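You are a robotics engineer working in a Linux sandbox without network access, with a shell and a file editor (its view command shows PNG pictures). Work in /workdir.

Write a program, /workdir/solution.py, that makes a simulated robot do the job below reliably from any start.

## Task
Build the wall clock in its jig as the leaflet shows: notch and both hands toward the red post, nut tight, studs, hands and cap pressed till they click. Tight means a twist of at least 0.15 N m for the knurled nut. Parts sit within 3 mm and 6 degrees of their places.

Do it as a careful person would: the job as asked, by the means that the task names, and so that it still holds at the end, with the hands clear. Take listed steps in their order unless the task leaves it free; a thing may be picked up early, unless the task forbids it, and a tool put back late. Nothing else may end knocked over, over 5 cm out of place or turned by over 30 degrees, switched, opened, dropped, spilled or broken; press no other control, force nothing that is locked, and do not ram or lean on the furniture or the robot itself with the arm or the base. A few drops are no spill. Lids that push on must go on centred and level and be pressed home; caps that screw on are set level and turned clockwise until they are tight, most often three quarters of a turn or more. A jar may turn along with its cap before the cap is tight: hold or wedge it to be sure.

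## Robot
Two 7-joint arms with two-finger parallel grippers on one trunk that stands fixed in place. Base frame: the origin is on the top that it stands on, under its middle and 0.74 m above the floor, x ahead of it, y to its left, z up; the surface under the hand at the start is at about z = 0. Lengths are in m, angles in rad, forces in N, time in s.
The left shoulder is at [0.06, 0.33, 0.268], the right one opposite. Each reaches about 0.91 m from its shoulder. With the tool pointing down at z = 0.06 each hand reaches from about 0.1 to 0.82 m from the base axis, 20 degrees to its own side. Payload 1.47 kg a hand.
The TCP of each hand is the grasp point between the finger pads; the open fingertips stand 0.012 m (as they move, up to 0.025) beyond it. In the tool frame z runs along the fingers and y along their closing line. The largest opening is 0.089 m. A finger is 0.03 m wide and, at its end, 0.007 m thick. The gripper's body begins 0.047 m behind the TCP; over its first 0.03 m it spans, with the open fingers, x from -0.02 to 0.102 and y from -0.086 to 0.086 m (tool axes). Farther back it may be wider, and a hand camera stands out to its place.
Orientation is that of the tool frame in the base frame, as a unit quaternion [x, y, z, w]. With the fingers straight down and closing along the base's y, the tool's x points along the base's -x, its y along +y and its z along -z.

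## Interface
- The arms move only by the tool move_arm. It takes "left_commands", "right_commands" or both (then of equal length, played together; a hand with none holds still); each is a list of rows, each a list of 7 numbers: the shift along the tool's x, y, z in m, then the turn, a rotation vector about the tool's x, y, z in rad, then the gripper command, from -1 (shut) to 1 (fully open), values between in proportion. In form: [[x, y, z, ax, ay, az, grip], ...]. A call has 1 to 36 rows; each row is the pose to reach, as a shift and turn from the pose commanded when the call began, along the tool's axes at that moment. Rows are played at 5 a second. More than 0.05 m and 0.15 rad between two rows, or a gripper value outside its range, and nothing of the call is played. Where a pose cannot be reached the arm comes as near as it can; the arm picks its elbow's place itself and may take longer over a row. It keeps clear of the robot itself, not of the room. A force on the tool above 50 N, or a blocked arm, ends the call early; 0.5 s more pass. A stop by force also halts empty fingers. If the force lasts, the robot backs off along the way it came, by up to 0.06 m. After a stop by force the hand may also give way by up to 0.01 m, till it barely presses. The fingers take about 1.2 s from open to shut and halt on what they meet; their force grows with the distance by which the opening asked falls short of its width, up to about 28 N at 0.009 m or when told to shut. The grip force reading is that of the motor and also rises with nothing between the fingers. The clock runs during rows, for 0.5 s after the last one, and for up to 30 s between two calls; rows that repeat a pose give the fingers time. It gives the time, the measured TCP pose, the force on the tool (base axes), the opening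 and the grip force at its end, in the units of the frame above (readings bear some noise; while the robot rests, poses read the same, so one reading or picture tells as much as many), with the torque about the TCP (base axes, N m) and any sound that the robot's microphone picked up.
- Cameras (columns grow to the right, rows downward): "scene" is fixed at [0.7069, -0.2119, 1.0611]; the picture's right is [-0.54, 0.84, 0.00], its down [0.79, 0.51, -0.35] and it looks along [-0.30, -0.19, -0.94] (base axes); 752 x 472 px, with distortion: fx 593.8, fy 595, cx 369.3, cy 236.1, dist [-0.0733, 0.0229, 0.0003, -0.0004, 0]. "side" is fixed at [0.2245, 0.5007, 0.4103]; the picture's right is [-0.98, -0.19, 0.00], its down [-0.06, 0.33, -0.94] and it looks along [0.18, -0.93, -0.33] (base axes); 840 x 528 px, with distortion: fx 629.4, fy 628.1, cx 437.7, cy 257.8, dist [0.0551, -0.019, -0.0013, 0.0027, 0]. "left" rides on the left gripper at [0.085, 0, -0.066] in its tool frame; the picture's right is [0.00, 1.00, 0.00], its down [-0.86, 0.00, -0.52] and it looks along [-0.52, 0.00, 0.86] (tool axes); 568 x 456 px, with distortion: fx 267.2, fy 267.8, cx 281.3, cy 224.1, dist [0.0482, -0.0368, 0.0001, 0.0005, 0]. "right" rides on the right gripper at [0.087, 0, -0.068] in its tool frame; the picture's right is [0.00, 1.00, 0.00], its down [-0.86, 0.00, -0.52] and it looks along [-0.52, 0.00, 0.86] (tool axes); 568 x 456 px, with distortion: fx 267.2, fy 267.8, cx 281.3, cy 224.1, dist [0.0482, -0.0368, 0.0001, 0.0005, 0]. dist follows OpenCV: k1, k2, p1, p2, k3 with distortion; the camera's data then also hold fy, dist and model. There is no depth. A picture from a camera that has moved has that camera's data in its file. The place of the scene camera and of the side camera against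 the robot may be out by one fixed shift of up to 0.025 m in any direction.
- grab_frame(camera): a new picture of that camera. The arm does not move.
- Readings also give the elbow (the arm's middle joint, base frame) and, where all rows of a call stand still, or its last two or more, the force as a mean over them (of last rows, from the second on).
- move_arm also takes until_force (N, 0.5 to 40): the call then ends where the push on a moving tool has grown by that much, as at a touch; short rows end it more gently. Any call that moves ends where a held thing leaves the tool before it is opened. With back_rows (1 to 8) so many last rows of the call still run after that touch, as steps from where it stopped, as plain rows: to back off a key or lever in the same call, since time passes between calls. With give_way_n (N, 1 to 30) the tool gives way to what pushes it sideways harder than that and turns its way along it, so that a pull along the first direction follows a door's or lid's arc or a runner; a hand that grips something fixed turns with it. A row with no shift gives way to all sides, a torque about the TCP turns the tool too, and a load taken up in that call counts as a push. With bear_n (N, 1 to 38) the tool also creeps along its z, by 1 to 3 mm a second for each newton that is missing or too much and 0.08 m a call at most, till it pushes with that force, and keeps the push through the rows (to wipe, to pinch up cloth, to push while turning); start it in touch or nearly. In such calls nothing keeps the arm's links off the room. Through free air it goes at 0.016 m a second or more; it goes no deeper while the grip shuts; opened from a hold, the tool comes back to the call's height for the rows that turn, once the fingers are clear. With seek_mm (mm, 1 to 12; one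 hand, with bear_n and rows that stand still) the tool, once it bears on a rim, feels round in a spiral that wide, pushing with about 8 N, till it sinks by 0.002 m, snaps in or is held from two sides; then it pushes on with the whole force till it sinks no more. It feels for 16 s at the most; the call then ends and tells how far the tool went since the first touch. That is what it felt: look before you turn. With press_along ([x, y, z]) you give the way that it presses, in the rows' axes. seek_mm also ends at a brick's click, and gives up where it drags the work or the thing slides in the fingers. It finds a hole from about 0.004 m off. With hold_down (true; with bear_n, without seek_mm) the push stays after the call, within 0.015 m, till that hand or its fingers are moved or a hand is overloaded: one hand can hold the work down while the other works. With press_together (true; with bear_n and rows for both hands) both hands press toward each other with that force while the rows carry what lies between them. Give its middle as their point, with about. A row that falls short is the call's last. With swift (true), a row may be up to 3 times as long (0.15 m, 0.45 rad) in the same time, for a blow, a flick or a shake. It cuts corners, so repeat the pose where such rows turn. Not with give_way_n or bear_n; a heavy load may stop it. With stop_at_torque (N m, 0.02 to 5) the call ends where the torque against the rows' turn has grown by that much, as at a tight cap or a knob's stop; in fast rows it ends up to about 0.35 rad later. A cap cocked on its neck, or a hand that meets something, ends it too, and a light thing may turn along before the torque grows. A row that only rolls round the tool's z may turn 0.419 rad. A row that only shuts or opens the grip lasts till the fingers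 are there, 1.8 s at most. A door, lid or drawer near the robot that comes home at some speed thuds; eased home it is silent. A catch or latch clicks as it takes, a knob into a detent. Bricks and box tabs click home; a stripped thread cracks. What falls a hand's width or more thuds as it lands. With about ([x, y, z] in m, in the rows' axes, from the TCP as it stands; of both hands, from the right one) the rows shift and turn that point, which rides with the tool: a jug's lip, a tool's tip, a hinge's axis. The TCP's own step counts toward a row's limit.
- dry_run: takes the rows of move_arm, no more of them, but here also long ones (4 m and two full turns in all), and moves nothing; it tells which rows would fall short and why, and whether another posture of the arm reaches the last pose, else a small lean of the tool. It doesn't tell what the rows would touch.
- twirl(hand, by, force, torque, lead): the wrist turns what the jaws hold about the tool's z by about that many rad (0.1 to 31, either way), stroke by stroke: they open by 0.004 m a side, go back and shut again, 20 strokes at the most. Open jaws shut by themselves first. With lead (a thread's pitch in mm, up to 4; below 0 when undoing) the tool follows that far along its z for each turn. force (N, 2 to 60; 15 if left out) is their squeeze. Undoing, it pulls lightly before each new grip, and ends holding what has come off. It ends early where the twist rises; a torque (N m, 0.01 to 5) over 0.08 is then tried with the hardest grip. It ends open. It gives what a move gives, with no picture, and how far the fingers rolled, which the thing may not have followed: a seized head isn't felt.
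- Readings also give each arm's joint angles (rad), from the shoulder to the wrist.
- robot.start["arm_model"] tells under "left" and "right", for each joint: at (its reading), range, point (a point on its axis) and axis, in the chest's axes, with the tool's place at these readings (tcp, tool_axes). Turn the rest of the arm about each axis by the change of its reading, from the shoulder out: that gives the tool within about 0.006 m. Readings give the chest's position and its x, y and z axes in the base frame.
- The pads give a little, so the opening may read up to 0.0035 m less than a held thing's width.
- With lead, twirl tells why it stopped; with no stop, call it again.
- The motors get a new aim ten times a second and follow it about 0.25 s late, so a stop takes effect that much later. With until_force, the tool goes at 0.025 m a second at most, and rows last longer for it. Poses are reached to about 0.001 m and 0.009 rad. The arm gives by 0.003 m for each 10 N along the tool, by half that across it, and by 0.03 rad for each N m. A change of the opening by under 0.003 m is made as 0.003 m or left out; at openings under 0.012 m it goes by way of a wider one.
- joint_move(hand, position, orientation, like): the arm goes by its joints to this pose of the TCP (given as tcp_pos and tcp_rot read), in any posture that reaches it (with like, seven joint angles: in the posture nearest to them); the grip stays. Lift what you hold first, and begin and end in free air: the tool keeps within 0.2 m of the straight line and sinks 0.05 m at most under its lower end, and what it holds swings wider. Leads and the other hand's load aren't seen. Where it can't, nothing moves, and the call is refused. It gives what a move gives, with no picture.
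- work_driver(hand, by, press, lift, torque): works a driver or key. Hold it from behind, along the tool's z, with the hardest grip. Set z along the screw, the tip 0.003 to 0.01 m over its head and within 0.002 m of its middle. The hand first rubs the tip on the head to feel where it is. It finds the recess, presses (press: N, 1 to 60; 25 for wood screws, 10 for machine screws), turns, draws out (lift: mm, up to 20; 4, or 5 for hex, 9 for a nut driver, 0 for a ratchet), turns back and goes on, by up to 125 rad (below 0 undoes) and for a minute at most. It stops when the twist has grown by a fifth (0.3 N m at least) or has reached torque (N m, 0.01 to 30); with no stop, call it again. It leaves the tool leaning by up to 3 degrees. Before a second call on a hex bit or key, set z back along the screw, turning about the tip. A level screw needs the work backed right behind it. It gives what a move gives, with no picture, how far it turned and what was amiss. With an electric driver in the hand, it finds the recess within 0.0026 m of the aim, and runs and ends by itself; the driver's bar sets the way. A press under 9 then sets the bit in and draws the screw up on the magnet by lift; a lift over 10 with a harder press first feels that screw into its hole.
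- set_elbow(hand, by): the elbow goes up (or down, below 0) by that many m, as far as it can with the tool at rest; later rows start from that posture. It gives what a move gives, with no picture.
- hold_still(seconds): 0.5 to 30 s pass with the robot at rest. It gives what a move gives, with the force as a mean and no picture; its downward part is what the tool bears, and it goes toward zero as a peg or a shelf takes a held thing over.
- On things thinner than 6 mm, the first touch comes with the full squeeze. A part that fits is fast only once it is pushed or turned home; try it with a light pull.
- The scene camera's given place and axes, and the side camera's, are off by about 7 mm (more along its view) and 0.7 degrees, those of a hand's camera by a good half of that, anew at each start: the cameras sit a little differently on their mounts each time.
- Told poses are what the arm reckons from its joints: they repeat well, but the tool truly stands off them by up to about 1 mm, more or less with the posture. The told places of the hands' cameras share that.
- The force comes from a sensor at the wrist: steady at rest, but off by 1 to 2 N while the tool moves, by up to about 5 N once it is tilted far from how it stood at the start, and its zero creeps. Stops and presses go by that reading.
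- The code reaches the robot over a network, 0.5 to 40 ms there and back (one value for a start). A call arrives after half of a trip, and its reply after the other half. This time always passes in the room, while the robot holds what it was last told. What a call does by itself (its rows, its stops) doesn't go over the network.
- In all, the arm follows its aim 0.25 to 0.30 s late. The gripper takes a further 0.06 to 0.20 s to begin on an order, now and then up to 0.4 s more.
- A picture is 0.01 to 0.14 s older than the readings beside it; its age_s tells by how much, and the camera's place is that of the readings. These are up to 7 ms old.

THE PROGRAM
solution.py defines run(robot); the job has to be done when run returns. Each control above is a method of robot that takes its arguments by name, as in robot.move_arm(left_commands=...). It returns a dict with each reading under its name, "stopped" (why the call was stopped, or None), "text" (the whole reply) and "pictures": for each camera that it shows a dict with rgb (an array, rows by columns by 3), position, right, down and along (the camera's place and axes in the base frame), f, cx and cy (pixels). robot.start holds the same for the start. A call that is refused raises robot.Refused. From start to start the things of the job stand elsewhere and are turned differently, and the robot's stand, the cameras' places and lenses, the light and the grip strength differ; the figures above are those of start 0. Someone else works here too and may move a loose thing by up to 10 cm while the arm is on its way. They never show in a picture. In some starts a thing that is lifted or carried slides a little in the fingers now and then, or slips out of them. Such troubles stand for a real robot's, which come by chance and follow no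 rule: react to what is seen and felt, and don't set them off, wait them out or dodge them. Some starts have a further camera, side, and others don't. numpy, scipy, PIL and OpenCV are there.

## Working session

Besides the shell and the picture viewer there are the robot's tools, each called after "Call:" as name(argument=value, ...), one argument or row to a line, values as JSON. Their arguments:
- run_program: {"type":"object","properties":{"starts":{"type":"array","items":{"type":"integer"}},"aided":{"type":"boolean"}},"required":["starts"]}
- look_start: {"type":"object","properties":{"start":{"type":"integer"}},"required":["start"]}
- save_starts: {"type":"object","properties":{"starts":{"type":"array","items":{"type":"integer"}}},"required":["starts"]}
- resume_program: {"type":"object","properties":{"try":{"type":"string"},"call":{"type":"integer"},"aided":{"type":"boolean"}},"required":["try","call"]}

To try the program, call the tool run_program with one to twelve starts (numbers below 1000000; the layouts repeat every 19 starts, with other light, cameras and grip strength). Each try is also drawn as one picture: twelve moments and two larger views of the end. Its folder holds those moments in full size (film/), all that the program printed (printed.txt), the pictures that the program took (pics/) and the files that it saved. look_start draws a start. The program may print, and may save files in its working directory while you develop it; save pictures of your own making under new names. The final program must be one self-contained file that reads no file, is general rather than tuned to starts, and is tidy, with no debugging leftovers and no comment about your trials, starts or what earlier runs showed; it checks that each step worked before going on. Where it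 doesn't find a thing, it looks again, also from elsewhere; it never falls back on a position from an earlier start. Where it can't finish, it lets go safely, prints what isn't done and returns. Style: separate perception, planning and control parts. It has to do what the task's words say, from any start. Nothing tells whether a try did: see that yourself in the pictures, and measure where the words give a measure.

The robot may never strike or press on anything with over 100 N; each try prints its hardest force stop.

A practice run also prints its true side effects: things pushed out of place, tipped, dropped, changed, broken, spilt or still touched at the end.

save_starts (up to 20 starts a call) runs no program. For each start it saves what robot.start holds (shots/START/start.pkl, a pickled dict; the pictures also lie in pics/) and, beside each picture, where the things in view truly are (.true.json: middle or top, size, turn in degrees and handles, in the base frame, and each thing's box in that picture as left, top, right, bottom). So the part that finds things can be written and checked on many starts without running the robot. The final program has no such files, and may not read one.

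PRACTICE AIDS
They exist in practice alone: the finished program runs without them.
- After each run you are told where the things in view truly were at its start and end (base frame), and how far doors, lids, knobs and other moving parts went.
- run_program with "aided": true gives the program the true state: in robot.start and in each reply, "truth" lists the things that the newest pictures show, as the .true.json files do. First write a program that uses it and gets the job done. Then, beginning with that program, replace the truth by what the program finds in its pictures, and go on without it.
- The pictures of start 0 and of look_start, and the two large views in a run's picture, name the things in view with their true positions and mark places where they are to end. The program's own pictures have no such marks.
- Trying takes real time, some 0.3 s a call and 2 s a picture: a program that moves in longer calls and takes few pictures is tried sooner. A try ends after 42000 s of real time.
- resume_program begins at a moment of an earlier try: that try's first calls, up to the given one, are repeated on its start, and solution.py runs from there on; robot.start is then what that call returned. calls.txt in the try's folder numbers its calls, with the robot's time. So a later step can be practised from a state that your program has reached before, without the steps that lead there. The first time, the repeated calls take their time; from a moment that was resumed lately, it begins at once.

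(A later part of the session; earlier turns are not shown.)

```bash
cd /workdir && cat src/00_head.py src/30_planning.py
```

```text
"""Builds the wall clock in its jig with the arm that stands nearer to it.

The file has five parts: geometry and the kit's dimensions, perception, planning, control and the job itself.
Lengths are in metres, angles in radians, forces in newtons. A pose is a 4 x 4 matrix in the base frame.
"""
import copy
import itertools
from dataclasses import dataclass, replace
from functools import cached_property, partial

import cv2
import numpy as np
from scipy import ndimage
from scipy.optimize import least_squares
from scipy.spatial.transform import Rotation
import pickle, time, traceback  #DBG
np.set_printoptions(precision=4, suppress=True, linewidth=250)  #DBG
_LOG = {'file': None, 'n': 0, 't0': time.time(), 't': 0, 'calls': 0}  #DBG
def log(*a):  #DBG
    if _LOG['file'] is None: _LOG['file'] = open('log.txt', 'w', buffering=1)  #DBG
    print('[%d %.0f %.0f]' % (_LOG['calls'], _LOG['t'], time.time() - _LOG['t0']), *a, file=_LOG['file'])  #DBG
def _watch(limit):  #DBG
    import threading, os, ctypes  #DBG
    main = threading.get_ident()  #DBG
    def bark():  #DBG
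        time.sleep(limit); log('WATCHDOG'); ctypes.pythonapi.PyThreadState_SetAsyncExc(ctypes.c_ulong(main), ctypes.py_object(KeyboardInterrupt)); time.sleep(60); os._exit(3)  #DBG
    threading.Thread(target=bark, daemon=True).start()  #DBG
def mm(v): return np.round(np.asarray(v, float) * 1e3, 2)  #DBG

# ======================================================================================================================
# Geometry
# ======================================================================================================================

X, Y, Z = np.eye(3)


class Trouble(Exception):
    """A step could not be done."""


def unit(vector):
    vector = np.asarray(vector, float)
    return vector / np.linalg.norm(vector, axis=-1, keepdims=True)


def wrap(angle):
    return (angle + np.pi) % (2 * np.pi) - np.pi


def make_pose(position=(0, 0, 0), turn=None):
    """The pose with this position and this turn, given as a matrix or as a rotation vector."""
    pose = np.eye(4)
    pose[:3, 3] = position
    if turn is not None:
        turn = np.asarray(turn, float)
        pose[:3, :3] = turn if turn.ndim == 2 else cv2.Rodrigues(turn)[0]
    return pose


def flat_pose(x, y, yaw=0.0, z=0.0):
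    return make_pose((x, y, z), yaw * Z)


def inverse(pose):
    return make_pose(-pose[:3, :3].T @ pose[:3, 3], pose[:3, :3].T)


def place(pose, points):
    """Points given in the frame of a pose, expressed in the frame that the pose is given in."""
    return np.asarray(points, float) @ pose[:3, :3].T + pose[:3, 3]


def shifted(pose, shift):
    return make_pose(shift) @ pose


def turned(pose, point, turn):
    """The pose turned by a rotation vector about a point."""
    point = np.asarray(point, float)
    return make_pose(point, turn) @ make_pose(-point) @ pose


def turn_of(pose):
    return Rotation.from_matrix(pose[..., :3, :3]).as_rotvec()


def yaw_of(pose):
    return np.arctan2(pose[1, 0], pose[0, 0])


def heading(yaw):
    return np.array([np.cos(yaw), np.sin(yaw), 0.0])


def hand_down(position, yaw, lean=0.0):
    """A tool pose with the fingers down and the camera on the side `yaw`; with `lean` the wrist goes that way too."""
    return flat_pose(*position[:2], yaw, position[2]) @ make_pose(turn=lean * Y) @ make_pose(turn=np.pi * X)


@dataclass
class Box:
    pose: np.ndarray
    half: np.ndarray

    @classmethod
    def spanning(cls, frame, low, high):
        low, high = np.array(low, float), np.array(high, float)
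        return cls(frame @ make_pose((low + high) / 2), (high - low) / 2)

    def distance(self, points):
        over = np.abs((points - self.pose[:3, 3]) @ self.pose[:3, :3]) - self.half
        return np.linalg.norm(np.maximum(over, 0), axis=-1) + np.minimum(over.max(-1), 0)

    def crossing(self, start, ways, margin):
        """Where the lines start + t * way enter and leave the solid, grown by the margin."""
        start, ways = (start - self.pose[:3, 3]) @ self.pose[:3, :3], ways @ self.pose[:3, :3] + 1e-12
        ends = np.stack([(side * (self.half + margin) - start) / ways for side in (-1, 1)])
        return ends.min(0).max(-1), ends.max(0).min(-1)


@dataclass
class Column:
    """An upright cylinder."""
    centre: np.ndarray
    radius: float
    low: float
    high: float

    def distance(self, points):
        side = np.hypot(points[..., 0] - self.centre[0], points[..., 1] - self.centre[1]) - self.radius
        ends = np.maximum(self.low - points[..., 2], points[..., 2] - self.high)
        return np.hypot(np.maximum(side, 0), np.maximum(ends, 0)) + np.minimum(np.maximum(side, ends), 0)

    def crossing(self, start, ways, margin):
        enter, leave = round_crossing(start[:2] - self.centre[:2], ways[..., :2], self.radius + margin)
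        ends = np.stack([(height - start[2]) / (ways[..., 2] + 1e-12) for height in (self.low - margin, self.high + margin)])
        return np.maximum(enter, ends.min(0)), np.minimum(leave, ends.max(0))


@dataclass
class Ball:
    centre: np.ndarray
    radius: float

    def distance(self, points):
        return np.linalg.norm(points - self.centre, axis=-1) - self.radius

    def crossing(self, start, ways, margin):
        return round_crossing(start - self.centre, ways, self.radius + margin)


def round_crossing(start, ways, radius):
    """Where lines enter and leave a circle or sphere about the origin; they leave first if they miss it."""
    square = (ways * ways).sum(-1) + 1e-18
    nearest = -(ways @ start) / square
    excess = nearest ** 2 - (start @ start - radius ** 2) / square
    half = np.sign(excess) * np.sqrt(np.abs(excess))
    return nearest - half, nearest + half


def hidden(solids, eye, points, margin):
    """Which points have a solid, grown by the margin, between them and the eye."""
    blocked = np.zeros(np.shape(points)[:-1], bool)
    for solid in solids:
        enter, leave = solid.crossing(eye, points - eye, margin)
        blocked |= (enter < leave) & (enter < 1) & (enter > 0)
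    return blocked


def distance_to(solids, points):
    nearest = np.full(np.shape(points)[:-1], np.inf)
    for solid in solids:
        nearest = np.minimum(nearest, solid.distance(points))
    return nearest


# ======================================================================================================================
# Planning
# ======================================================================================================================

class Kinematics:
    """Forward and inverse kinematics of one arm, for many postures at a time."""

    def __init__(self, start, side):
        model = start["arm_model"][side]
        chest = make_pose(start["chest position"], np.array(start["chest axes"], float).T)
        self.reference = np.array(model["at"], float)
        self.limits = np.array(model["range"], float)
        self.points = place(chest, model["point"])
        self.axes = unit(np.array(model["axis"], float) @ chest[:3, :3].T)
        self.shoulder = self.points[0]
        self.tool = chest @ make_pose(model["tcp"], Rotation.from_matrix(np.array(model["tool_axes"]).T).as_matrix())
        self.cross = np.cross(self.axes[:, None], -np.eye(3))
        elbow, wrist = self.points[3], self.points[5]
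        forearm = self.axes[4] * ((elbow - wrist) @ self.axes[4])
        self.link_balls = [(2, self.shoulder + share * (self.points[2] - self.shoulder), 0.075) for share in (0.4, 0.7)]
        self.link_balls += [(3, elbow, 0.105), (3, wrist + 0.85 * forearm, 0.075)]
        self.link_balls += [(4, wrist + share * forearm, 0.06) for share in (0.6, 0.4, 0.2)]
        self.link_balls += [(5, wrist + share * self.axes[5], 0.048) for share in (-0.04, 0.0, 0.04)]

    def links(self, postures):
        """How each link has moved away from the reference posture: (n, 7, 4, 4)."""
        angles = (np.atleast_2d(postures) - self.reference)[..., None, None]
        steps = np.tile(np.eye(4), (len(angles), 7, 1, 1))
        steps[..., :3, :3] += np.sin(angles) * self.cross + (1 - np.cos(angles)) * (self.cross @ self.cross)
        steps[..., :3, 3] = self.points - np.einsum("njab,jb->nja", steps[..., :3, :3], self.points)
        for joint in range(1, 7):
            steps[:, joint] = steps[:, joint - 1] @ steps[:, joint]
        return steps

    def forward(self, postures):
        return self.links(postures)[:, 6] @ self.tool

    def balls(self, postures, tool_balls):
        """Centres (n, m, 3) and radii (m) of the spheres that fill the arm's links and then the tool."""
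        links = self.links(postures)
        tools = links[:, 6] @ self.tool
        on_links = np.stack([links[:, j, :3, :3] @ point + links[:, j, :3, 3] for j, point, _ in self.link_balls], 1)
        on_tool = np.einsum("nab,mb->nma", tools[:, :3, :3], tool_balls[:, :3]) + tools[:, None, :3, 3]
        return np.concatenate([on_links, on_tool], 1), np.r_[[r for _, _, r in self.link_balls], tool_balls[:, 3]]

    def jacobian(self, links, tips):
        """How the joints move and turn the tool's tip; turns count as the way of a point 0.25 m out."""
        axes = np.einsum("njab,jb->nja", links[..., :3, :3], self.axes)
        points = np.einsum("njab,jb->nja", links[..., :3, :3], self.points) + links[..., :3, 3]
        return np.concatenate([np.cross(axes, tips[:, None] - points), 0.25 * axes], 2).transpose(0, 2, 1)

    def compliance(self, posture):
        """The matrix that tells how far the TCP shifts and turns under a force and a torque."""
        jacobian = self.jacobian(self.links(posture), self.forward(posture)[:, :3, 3])[0] * np.repeat([1, 4], 3)[:, None]
        return 1.35e-3 * jacobian @ jacobian.T + np.diag(np.repeat([2.2e-4, 0.03], 3))

    def solve(self, targets, seeds, steps=45, settle=0.12):
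        """Postures for the target poses, from one seed each, and whether they reach them."""
        postures = np.array(seeds, float)
        low, high = self.limits.T
        for step in range(steps):
            links = self.links(postures)
            tools = links[:, 6] @ self.tool
            error = np.c_[targets[:, :3, 3] - tools[:, :3, 3],
                          0.25 * turn_of(targets[:, :3, :3] @ tools[:, :3, :3].transpose(0, 2, 1))]
            jacobian = self.jacobian(links, tools[:, :3, 3])
            wish = np.maximum(low + 0.45 - postures, 0) - np.maximum(postures - high + 0.45, 0)
            wish[:, 2] -= settle * (postures[:, 2] - seeds[:, 2])
            wish *= step < steps - 8
            rest = error - np.einsum("nij,nj->ni", jacobian, wish)
            weights = np.linalg.solve(jacobian @ jacobian.transpose(0, 2, 1) + 2e-4 * np.eye(6), rest[..., None])
            change = wish + (jacobian.transpose(0, 2, 1) @ weights)[..., 0]
            change /= np.maximum(1, np.abs(change).max(1, keepdims=True) / 0.4)
            postures = np.clip(postures + change, low + 0.08, high - 0.08)
        return postures, np.linalg.norm(error, axis=1) < 5e-4

    def seeds(self, target):
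        """Elbow-up postures that face the target, with the wrist set in various ways."""
        wrist = place(target, (0, 0, -0.25)) - self.shoulder
        facing = np.arctan2(wrist[1], wrist[0]) * np.sign(self.axes[0, 2])
        wrists = [(0.0, 1.2)] if target[2, 2] < -0.8 else [(0.0, 1.2), (0.0, -0.6), (1.5, 1.2), (-1.5, 1.2)]
        shapes = [(0.0, 0.1, swivel, 2.0, roll, pitch) for swivel in (0.0, -0.7, 0.7) for roll, pitch in wrists]
        if np.hypot(*wrist[:2]) < 0.3:  # close in, the hand hangs under the forearm
            shapes += [(-side * 1.2 * swivel, -0.4, side * swivel, 2.7, -side * (3.1 - swivel), -0.7)
                       for side in (-1, 1) for swivel in (0.4, 0.8)]
        return np.array([(facing + shape[0], *shape[1:], spin) for shape in shapes for spin in (-2.0, 0.0, 2.0)])


class Planner:
    """Finds postures and joint paths that keep the arm, the gripper and its load clear of the room."""

    LINK_MARGIN = 0.012

    def __init__(self, kinematics):
        self.kinematics = kinematics
        shoulder = kinematics.shoulder
        self.own_base = [Column(shoulder, 0.068, 0, 0.17), Ball(shoulder, 0.105)]
        self.no_hand_zone = [Column(shoulder, 0.072, 0, 0.17), Column(shoulder, 0.089, 0.05, 0.17), Ball(shoulder, 0.137)]

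    def clearance(self, postures, tool_balls, solids):
        """The least gap between the arm and the solids in each posture; the links count as a little thicker."""
        centres, radii = self.kinematics.balls(postures, tool_balls)
        gaps, hand = distance_to(solids, centres), len(self.kinematics.link_balls)
        gaps[:, 5:hand] = np.minimum(gaps[:, 5:hand], distance_to(self.own_base, centres[:, 5:hand]))
        gaps[:, hand:] = np.minimum(gaps[:, hand:], distance_to(self.no_hand_zone, centres[:, hand:]))
        gaps[:, :hand] -= self.LINK_MARGIN
        return (gaps - radii).min(1)

    def strain(self, postures):
        """How awkward postures are: elbow swung out, joints near their limits, arm stretched."""
        low, high = self.kinematics.limits.T
        room = np.minimum(postures - low, high - postures)
        return (0.6 * postures[:, 2] ** 2 + 12 * (np.maximum(0.45 - room, 0) ** 2).sum(1)
                + 6 * np.maximum(0.75 - postures[:, 3], 0) ** 2)

    def postures(self, chains, tool_balls, solids, near, margin=0.0, travel_cost=0.03):
        """For each chain of poses that the arm is to pass in one sweep: (cost, postures), or (inf, None)."""
        chains = np.array(chains)
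        seeds = [self.kinematics.seeds(chain[0]) for chain in chains]
        owner = np.repeat(np.arange(len(chains)), [len(group) for group in seeds])
        postures, cost, found = np.concatenate(seeds), np.zeros(len(owner)), []
        for stage in range(chains.shape[1]):
            before = postures
            postures, good = self.kinematics.solve(chains[owner, stage], before, steps=20 if stage else 45)
            if stage:
                good &= np.abs(postures - before).max(1) < 1.0
            if good.any():
                good[good] = self.clearance(postures[good], tool_balls, solids) > margin
            found = [earlier[good] for earlier in found + [postures]]
            owner, postures = owner[good], postures[good]
            cost = np.maximum(cost[good], self.strain(postures))
            if not len(owner):
                return [(np.inf, None)] * len(chains)
        cost += travel_cost * np.abs(found[0] - near).sum(1)
        best = [(np.inf, None)] * len(chains)
        for index in np.argsort(-cost):
            best[owner[index]] = (cost[index], [stage[index] for stage in found])
        return best

    def path(self, start, goal, tool_balls, solids, loaded, margin=0.012):
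        """Postures between which straight joint moves lead from start to goal, or None."""
        at_start, at_goal = self.clearance(np.array([start, goal]), tool_balls, solids) - 0.001

        def free(first, last):
            line = np.linspace(first, last, int(np.abs(last - first).max() / 0.035) + 2)
            needed = np.minimum(margin, np.minimum(at_start + 0.02 * np.abs(line - start).max(1),
                                                   at_goal + 0.02 * np.abs(line - goal).max(1)))
            return bool(np.all(self.clearance(line, tool_balls, solids) > needed))

        route = self.low_path(start, goal, free) if loaded else None
        if route is not None:
            return route
        if free(start, goal):
            return [start, goal]
        for rise in (0.04, 0.1, 0.18, 0.28):
            ends = np.array([start, goal])
            above, reached = self.kinematics.solve(make_pose(rise * Z) @ self.kinematics.forward(ends), ends)
            route = [start, *above[reached], goal]
            if all(free(*leg) for leg in zip(route, route[1:])):
                return self.shorten(route, free)
        return self.explore(start, goal, free)

    def low_path(self, start, goal, free):
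        """A route on which the TCP goes nearly straight and no higher than it must, as suits carrying, or None."""
        line = np.linspace(start, goal, int(np.abs(goal - start)[:6].max() / 0.5) + 4)
        tools = self.kinematics.forward(line)
        first, last = tools[[0, -1], :3, 3]
        for height in max(first[2], last[2]) + np.array([0.0, 0.025, 0.05, 0.09]):
            def low_and_free(*leg):
                points = self.kinematics.forward(np.linspace(*leg, 7))[:, :3, 3]
                bulge = np.linalg.norm((points - np.linspace(points[0], points[-1], 7))[:, :2], axis=1).max()
                return points[:, 2].max() < height + 0.025 and bulge < 0.06 and free(*leg)

            shares = np.linspace(0, 1, len(line) - 2)[:, None]
            tools[1:-1, :3, 3] = (first + shares * (last - first)) * (1, 1, 0) + height * Z
            postures, reached = self.kinematics.solve(tools[1:-1], line[1:-1])
            route = [start, *postures[reached], goal]
            if all(np.abs(leg[1] - leg[0])[:6].max() < 1.2 and low_and_free(*leg) for leg in zip(route, route[1:])):
                return self.shorten(route, low_and_free)
        return None

    def explore(self, start, goal, free):
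        """Grows a random tree from either end until the two meet."""
        random = np.random.default_rng(0)
        low, high = self.kinematics.limits.T
        low = np.maximum(low + 0.1, np.minimum(start, goal) - 0.9)
        high = np.minimum(high - 0.1, np.maximum(start, goal) + 0.9)
        trees = [[[start]], [[goal]]]
        for attempt in range(700):
            mine, other = trees[attempt % 2], trees[1 - attempt % 2]
            aim = random.uniform(low, high)
            branch = min(mine, key=lambda route: np.linalg.norm(route[-1] - aim))
            node = branch[-1] + (aim - branch[-1]) * min(1, random.uniform(0.2, 1.0) / np.linalg.norm(aim - branch[-1]))
            if not free(branch[-1], node):
                continue
            mine.append(branch + [node])
            partner = min(other, key=lambda route: np.linalg.norm(route[-1] - node))
            if free(node, partner[-1]):
                route = mine[-1] + partner[::-1]
                return self.shorten(route[::-1] if attempt % 2 else route, free)
        return None

    @staticmethod
    def shorten(route, free):
        short, index = [route[0]], 0
        while index < len(route) - 1:
            index = next(ahead for ahead in range(len(route) - 1, index, -1)
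                         if ahead == index + 1 or free(route[index], route[ahead]))
            short.append(route[index])
        return short
```

```bash
cd /workdir && cat src/32_bench.py src/40_control.py
```

```text
def viewpoint(target, distance, azimuth, elevation):
    """The tool pose from which the hand camera sees a target, well clear of the fingers in the picture."""
    tool = hand_down(np.zeros(3), azimuth, np.pi / 2 - elevation - CAMERA_SLANT + 0.21)
    eye = target + distance * (heading(azimuth) * np.cos(elevation) + Z * np.sin(elevation))
    return shifted(tool, eye - place(tool, CAMERA_PLACE))


def gripper_solids(tools, opening):
    """The spheres of the gripper, at these poses, that come near the bench top."""
    balls = gripper_balls(opening)
    return [Ball(centre, radius) for tool in tools for centre, radius in zip(place(tool, balls[:, :3]), balls[:, 3])
            if centre[2] - radius < 0.04]


def leaflet_solid(leaflet, spare=0.0):
    length = LEAFLET_TOP * np.hypot(1, LEAFLET_SLOPE)
    return Box.spanning(leaflet @ make_pose(turn=np.arctan(LEAFLET_SLOPE) * Y),
                        (-0.003, -LEAFLET_HALF_WIDTH - 0.005 - spare, 0), (0.2, LEAFLET_HALF_WIDTH + 0.005 + spare, length + 0.01))


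class Bench:
    """What is known of the things on the bench. The work area is laid out in the jig's frame."""

    AREA_LOW, AREA_HIGH = (-0.31, -0.58), (0.31, 0.4)

    def __init__(self, jig):
        self.jig = self.shaft = jig
        self.board = self.leaflet = self.stand = None
        self.face = None  # while it lies on its stand
        self.dial = None  # the face once it is in the jig
        self.stack = []  # the parts that are on the shaft
        self.studs = []  # the holes that have a stud in them
        self.waiting = {}  # poses of the parts that came on the board
        self.loose = []
        self.reserved = []  # space that loose parts have to stay out of
        self.other_arm = []
        self.surprises = []  # where the arm has met something that is not on the map

    @property
    def face_seat(self):
        """The pose of the face's underside with its hole on the shaft and its notch round the red post."""
        toward = place(self.jig, (*RED_POST, 0)) - self.shaft[:3, 3]
        return flat_pose(*self.shaft[:2, 3], np.arctan2(toward[1], toward[0]), FACE.seat)

    def hole(self, index, turn=0.0):
        """The pose of a stud in a hole; its x points outward, and then turned by `turn`."""
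        return self.dial @ make_pose(STUD_HOLES[index]) @ flat_pose(0, 0, index * np.pi / 2 + turn)

    @property
    def open_holes(self):
        return [index for index in range(len(STUD_HOLES)) if index not in self.studs]

    def seat(self, part):
        return shifted(self.shaft, part.seat * Z)

    @property
    def fittings(self):
        """The solids of what has been mounted above the face."""
        solids = [solid for part in self.stack if part.seat > FACE.seat for solid in part_solids(part, self.seat(part))]
        top = FACE.seat + FACE_THICKNESS + STUD_BODY.height + 0.001
        return solids + [Column(self.hole(index)[:2, 3], STUD_BODY.width / 2, FACE.seat, top) for index in self.studs]

    def room(self):
        """The bench top, the robot's trunk, and the space round the work area, which is taken to be occupied."""
        return [Box.spanning(np.eye(4), (-2, -2, -1), (2, 2, 0)),
                Column(np.zeros(2), 0.025, 0, 1), Column(np.zeros(2), 0.052, 0, 0.085),
                Box.spanning(np.eye(4), (-0.13, -0.032, 0.08), (0.072, 0.032, 0.112)),
                Box.spanning(self.jig, (0.46, -2, 0), (1, 2, 2)), Box.spanning(self.jig, (-1, -2, 0), (1, -1.17, 2)),
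                Box.spanning(self.jig, (-0.1, 0.42, 0), (1, 2, 0.06)), Box.spanning(self.jig, (-0.12, 0.58, 0), (1, 2, 0.3))]

    def things(self, but=None):
        """The things of the job, apart from the loose parts."""
        solids = jig_solids(self.jig) + self.fittings
        solids += [solid for part, pose in self.waiting.items() if part is not but for solid in part_solids(part, pose)]
        if self.board is not None:
            solids += board_solids(self.board)
        if self.leaflet is not None:
            solids.append(leaflet_solid(self.leaflet))
        if self.stand is not None:
            solids.append(Column(self.stand, STAND_RADIUS, 0, STAND_TOP))
        for face in (self.face, self.dial):
            if face is not None and face is not but:
                solids.append(Column(face[:2, 3], FACE_RADIUS, face[2, 3] - FACE_THICKNESS, face[2, 3]))
        return solids

    def obstacles(self, but=None):
        solids = self.room() + self.things(but) + self.other_arm + self.surprises
        solids += [item.ball for item in self.loose if item is not but]
        if self.leaflet is None:
            solids.append(leaflet_solid(self.jig @ flat_pose(0.12, 0), 0.15))
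        if self.board is None or self.stand is None:
            solids.append(Box.spanning(self.jig, (*self.AREA_LOW, 0), (*self.AREA_HIGH, 0.05)))
        return solids

    def level(self, points):
        """The height of the surface on which a loose part would lie at these points."""
        points = np.asarray(points, float)
        level = np.zeros(points.shape[:-1])
        for solid in jig_solids(self.jig)[:1] + (board_solids(self.board)[:1] if self.board is not None else []):
            inside = solid.distance(points * (1, 1, 0) + solid.pose[2, 3] * Z) < 0
            level = np.where(inside, 2 * solid.half[2], level)
        return level

    def level_under(self, item):
        """The height of the surface that a loose part rests on, which may be a higher one than that under its middle."""
        levels = self.level(item.centre + np.array([(0, 0, 0), *ring(0.004, 0)]))
        return float(levels[np.argmin(np.abs(levels - item.body.underside(item.pose)))])

    def neighbours(self, item):
        return [other.ball for other in self.loose if other is not item]

    def elbow_room(self, item):
        return float(distance_to(self.neighbours(item) + self.things(), item.centre))

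    def crowding(self, tools, opening):
        """How many loose parts the gripper would run into at these poses."""
        solids = gripper_solids(tools, opening)
        return sum(distance_to(solids, item.centre) < item.body.reach + 0.003 for item in self.loose)

    def reserve(self, passes):
        self.reserved = [ball for tool, opening in passes for ball in gripper_solids([tool], opening)]

    def surface(self, cell, low=AREA_LOW, high=AREA_HIGH):
        """A grid of points on the surfaces of a part of the work area."""
        steps = [np.arange(start, end, cell) for start, end in zip(low, high)]
        grid = place(self.jig, np.stack(np.meshgrid(*steps, [0.0], indexing="ij"), -1)[:, :, 0])
        grid[..., 2] = self.level(grid)
        return grid

    def in_the_way(self, item):
        """Whether a loose part lies where the face would hinder its pick, or where the hand has to pass."""
        room = 0.17 if item.body is STUD_BODY else 0.135
        return (np.linalg.norm((item.centre - self.jig[:3, 3])[:2]) < room
                or distance_to(self.reserved, item.centre) < item.body.reach + 0.006)

    def free_spots(self, near, shoulder):
        """Open spots on the bench top, within easy reach, at which to put a loose part down; the nearest first."""
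        spots = self.surface(0.02, (-0.24, -0.52), (0.3, 0.36)).reshape(-1, 3)
        solids = self.obstacles()[1:] + [Column(shoulder, 0.068, 0, 1)]
        reach = np.linalg.norm((spots - shoulder)[:, :2], axis=1)
        spots = spots[(distance_to(solids + self.reserved, spots + 0.008 * Z) > 0.042) & (distance_to(solids, spots + 0.17 * Z) > 0.11)
                      & (np.linalg.norm(spots - self.jig[:3, 3], axis=1) > 0.19) & (reach > 0.27) & (reach < 0.72)]
        return spots[np.argsort(np.linalg.norm(spots - near, axis=1))]


# ======================================================================================================================
# Control
# ======================================================================================================================

class Arm:
    """Moves one arm and keeps its latest readings."""

    HARDEST_PRESS = 43

    def __init__(self, robot, side):
        self.robot, self.side = robot, side
        self.reply = robot.start
        self.kinematics = Kinematics(robot.start, side)
        self.planner = Planner(self.kinematics)
        self.aim = self.pose
        self.grip = self.grip_for(self.opening)
        self.snaps = 0  # how many have been heard
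        self.lost_load = False

    @property
    def pose(self):
        return make_pose(self.reading("tcp_pos"), Rotation.from_quat(self.reading("tcp_rot")).as_matrix())

    @property
    def posture(self):
        return self.reading("joint angles")

    @property
    def opening(self):
        return float(self.reading("gripper_width"))

    @property
    def wrench(self):
        return np.r_[self.reading("wrist_force"), self.reading("wrist_torque")]

    def reading(self, name):
        return np.array(self.reply[f"{self.side}_{name}"], float)

    @staticmethod
    def grip_for(opening):
        return float(np.clip(2 * opening / FULL_OPENING - 1, -1, 1))

    def call(self, control, aim, **arguments):
        """Runs a control and keeps track of the commanded pose, from which the next rows count."""
        _LOG['calls'] += 1  #DBG
        self.reply = getattr(self.robot, control)(**arguments)
        _LOG['t'] = self.reply['t']  #DBG
        self.snaps += "snap" in str(self.reply.get("heard"))
        self.lost_load |= "left the tool" in str(self.reply["stopped"])
        miss = np.eye(4) if aim is None else inverse(aim) @ self.pose
        off_course = np.linalg.norm(miss[:3, 3]) > 0.0016 or np.linalg.norm(turn_of(miss)) > 0.02
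        self.aim = self.pose if aim is None or off_course else aim
        log('   ', control, {k: v for k, v in arguments.items() if 'commands' not in k and k not in ('position', 'orientation', 'like', 'hand')} or '', 'p', mm(self.pose[:3, 3]), 'OFF %s %.3f' % (mm(miss[:3, 3]), np.linalg.norm(turn_of(miss))) if off_course else '', 'F', self.wrench[:3], 'w', mm(self.opening), ' | '.join(l for l in self.reply['text'].split('\n') if not l.startswith(('t:', 'left_', 'right_', 'chest')) and 'joints allow' not in l))  #DBG
        if 'hook' in _LOG: _LOG['hook'](self)  #DBG
        return self.reply

    def rows(self, poses):
        steps = inverse(self.aim) @ np.array(poses)
        return {f"{self.side}_commands": [[*map(float, step[:3, 3]), *map(float, turn_of(step)), self.grip] for step in steps]}

    def play(self, poses, **options):
        """Passes the poses, one a row."""
        return self.call("move_arm", poses[-1], **self.rows(poses), **options)

    def can_pass(self, poses):
        """Whether the robot itself expects to get through these poses from where it stands."""
        _LOG['calls'] += 1  #DBG
        text = self.robot.dry_run(**self.rows(poses))["text"]
        if "would fall short" in text: log('DRY', text[text.find('would fall'):][:200])  #DBG
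        return "would fall short" not in text

    def line(self, target, stride=0.03, swing=0.12, about=(0, 0, 0)):
        """Poses that lead from the commanded pose to the target while the tool's point `about` goes straight."""
        start, end = self.aim @ make_pose(about), target @ make_pose(about)
        step = inverse(start) @ end
        shift, turn = step[:3, 3], turn_of(step)
        count = int(np.ceil(max(np.linalg.norm(shift) / stride, np.linalg.norm(turn) / swing, 1)))
        count = max(min(count, 34), int(np.linalg.norm(shift) / 0.04) + 1, int(np.linalg.norm(turn) / 0.13) + 1)
        return [start @ make_pose(shift * share, turn * share) @ make_pose(-np.array(about))
                for share in np.arange(1, count + 1) / count]

    def move(self, target, stride=0.03, swing=0.12, about=(0, 0, 0), rest=0, **options):
        """Goes straight to the target pose and tells whether it got there."""
        poses = self.line(target, stride, swing, about)
        reply = self.play(poses + poses[-1:] * rest, **options)
        return not reply["stopped"] and np.linalg.norm(self.pose[:3, 3] - target[:3, 3]) < 0.003

    def shift(self, shift, **options):
        return self.move(shifted(self.aim, shift), **options)

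    def settle(self, target, away, tolerance=0.00025, about=(0, 0, 0)):
        """Comes up to the target from `away` again and again until the tool's point `about` lands squarely on it."""
        axis, wanted = unit(away), place(target, about)
        aim = target
        for attempt in range(8):
            self.play(self.line(shifted(aim, away)) + [aim, aim])
            miss = place(self.pose, about) - wanted
            across = miss - axis * (miss @ axis)
            if np.linalg.norm(across) < tolerance * (1 + attempt / 6) or self.lost_load:
                break
            aim = shifted(aim, -across * (0.8 if np.linalg.norm(across) > 0.0006 else 0.35))
        return miss

    def touch(self, shift, force=3.0, stride=0.001):
        """Feels along the shift and tells whether it met something."""
        target = shifted(self.aim, shift)
        start = self.aim
        touched = bool(self.play(self.line(target, stride), until_force=force)["stopped"])
        if touched:
            way = unit(shift)
            self.aim = shifted(start, way * ((self.pose[:3, 3] - start[:3, 3]) @ way))
        return touched

    def press(self, unloaded, off_centre=0.0):
        """Bears down from a touch, step by step and without sideways load, until something snaps; then eases off.

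        With `off_centre` the push is shared between the open fingers so that it acts that far along the tool's y."""
        start, snaps, load = self.aim, self.snaps, np.zeros(6)
        compliance = self.kinematics.compliance(self.posture)
        lever, hinge = start[:3, :3] @ (0, off_centre, fingertip(self.opening)), start[:3, 0]
        for _ in range(20):
            push = min(4.0, self.HARDEST_PRESS + 1 - load[2]) * Z - load[:3] * (0.7, 0.7, 0)
            imbalance = (load[3:] - np.cross(lever, load[:3])) @ hinge if off_centre else 0.0
            give = compliance @ np.r_[push, np.cross(lever, push) - 0.7 * imbalance * hinge]
            aim = shifted(turned(self.aim, self.aim[:3, 3], -give[3:]), -give[:3])
            reply = self.play([aim] * 3)
            load = self.wrench - unloaded
            log('  press', load, mm(self.pose[:3, 3] - start[:3, 3]), self.snaps > snaps, 'at', mm((load[3:] - np.cross(lever, load[:3])) @ hinge / max(load[2], 1)), 'turn', np.degrees(turn_of(inverse(start) @ self.pose)).round(2))  #DBG
            if reply["stopped"]:
                break
            self.aim = aim
            if self.snaps > snaps or load[2] > self.HARDEST_PRESS or start[2, 3] - self.pose[2, 3] > 0.006:
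                break
        self.move(start, stride=0.005, swing=0.01)

    def seek(self):
        """Lets the tool feel round for a hole on whose rim its load stands."""
        self.play([self.aim] * 3, bear_n=5, seek_mm=3, press_along=[*map(float, -self.aim[2, :3])])
        self.aim = self.pose

    def set_opening(self, opening):
        self.grip = self.grip_for(opening)
        self.play([self.aim])

    def wait(self, seconds=0.6):
        self.call("hold_still", self.aim, seconds=seconds)

    def follow(self, route, target):
        """Passes the postures of a route by joint moves and ends at the target pose; a refused leg is halved."""
        stops = []
        for first, last in zip(route, route[1:]):
            ends = self.kinematics.forward(np.linspace(first, last, 5))[:, :3, 3]
            length = np.linalg.norm(np.diff(ends, axis=0), axis=1).sum()
            sag = min(ends[0, 2], ends[-1, 2]) - ends[:, 2].min()
            count = int(max(length / 0.4, np.abs(last - first)[:6].max() / 1.3, min(sag / 0.02, 2))) + 1
            stops += list(np.linspace(first, last, count + 1)[1:])
        for _ in range(len(stops) + 30):
            pose = self.kinematics.forward(stops[0])[0] if len(stops) > 1 else target
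            try:
                self.call("joint_move", pose, hand=self.side, position=[*map(float, pose[:3, 3])],
                          orientation=[*map(float, Rotation.from_matrix(pose[:3, :3]).as_quat())],
                          like=[*map(float, stops[0])])
            except self.robot.Refused as refusal:
                log('refused', refusal, self.posture, stops[0])  #DBG
                if np.abs(stops[0] - self.posture).max() < 0.15:
                    return False
                stops.insert(0, (stops[0] + self.posture) / 2)
                continue
            stray = np.abs(self.posture - stops.pop(0)).max()
            if stray > 0.25: log('POSTURE differs', stray, self.posture)  #DBG
            if self.reply["stopped"] or (stops and stray > 0.6):
                return False
            if not stops:
                return True
        return False

    def picture(self, camera=None):
        camera = camera or self.side
        _LOG['calls'] += 1  #DBG
        self.grabbed = self.robot.grab_frame(camera=camera)  #DBG
        return self.grabbed["pictures"][camera]  #DBG
        return self.robot.grab_frame(camera=camera)["pictures"][camera]
```

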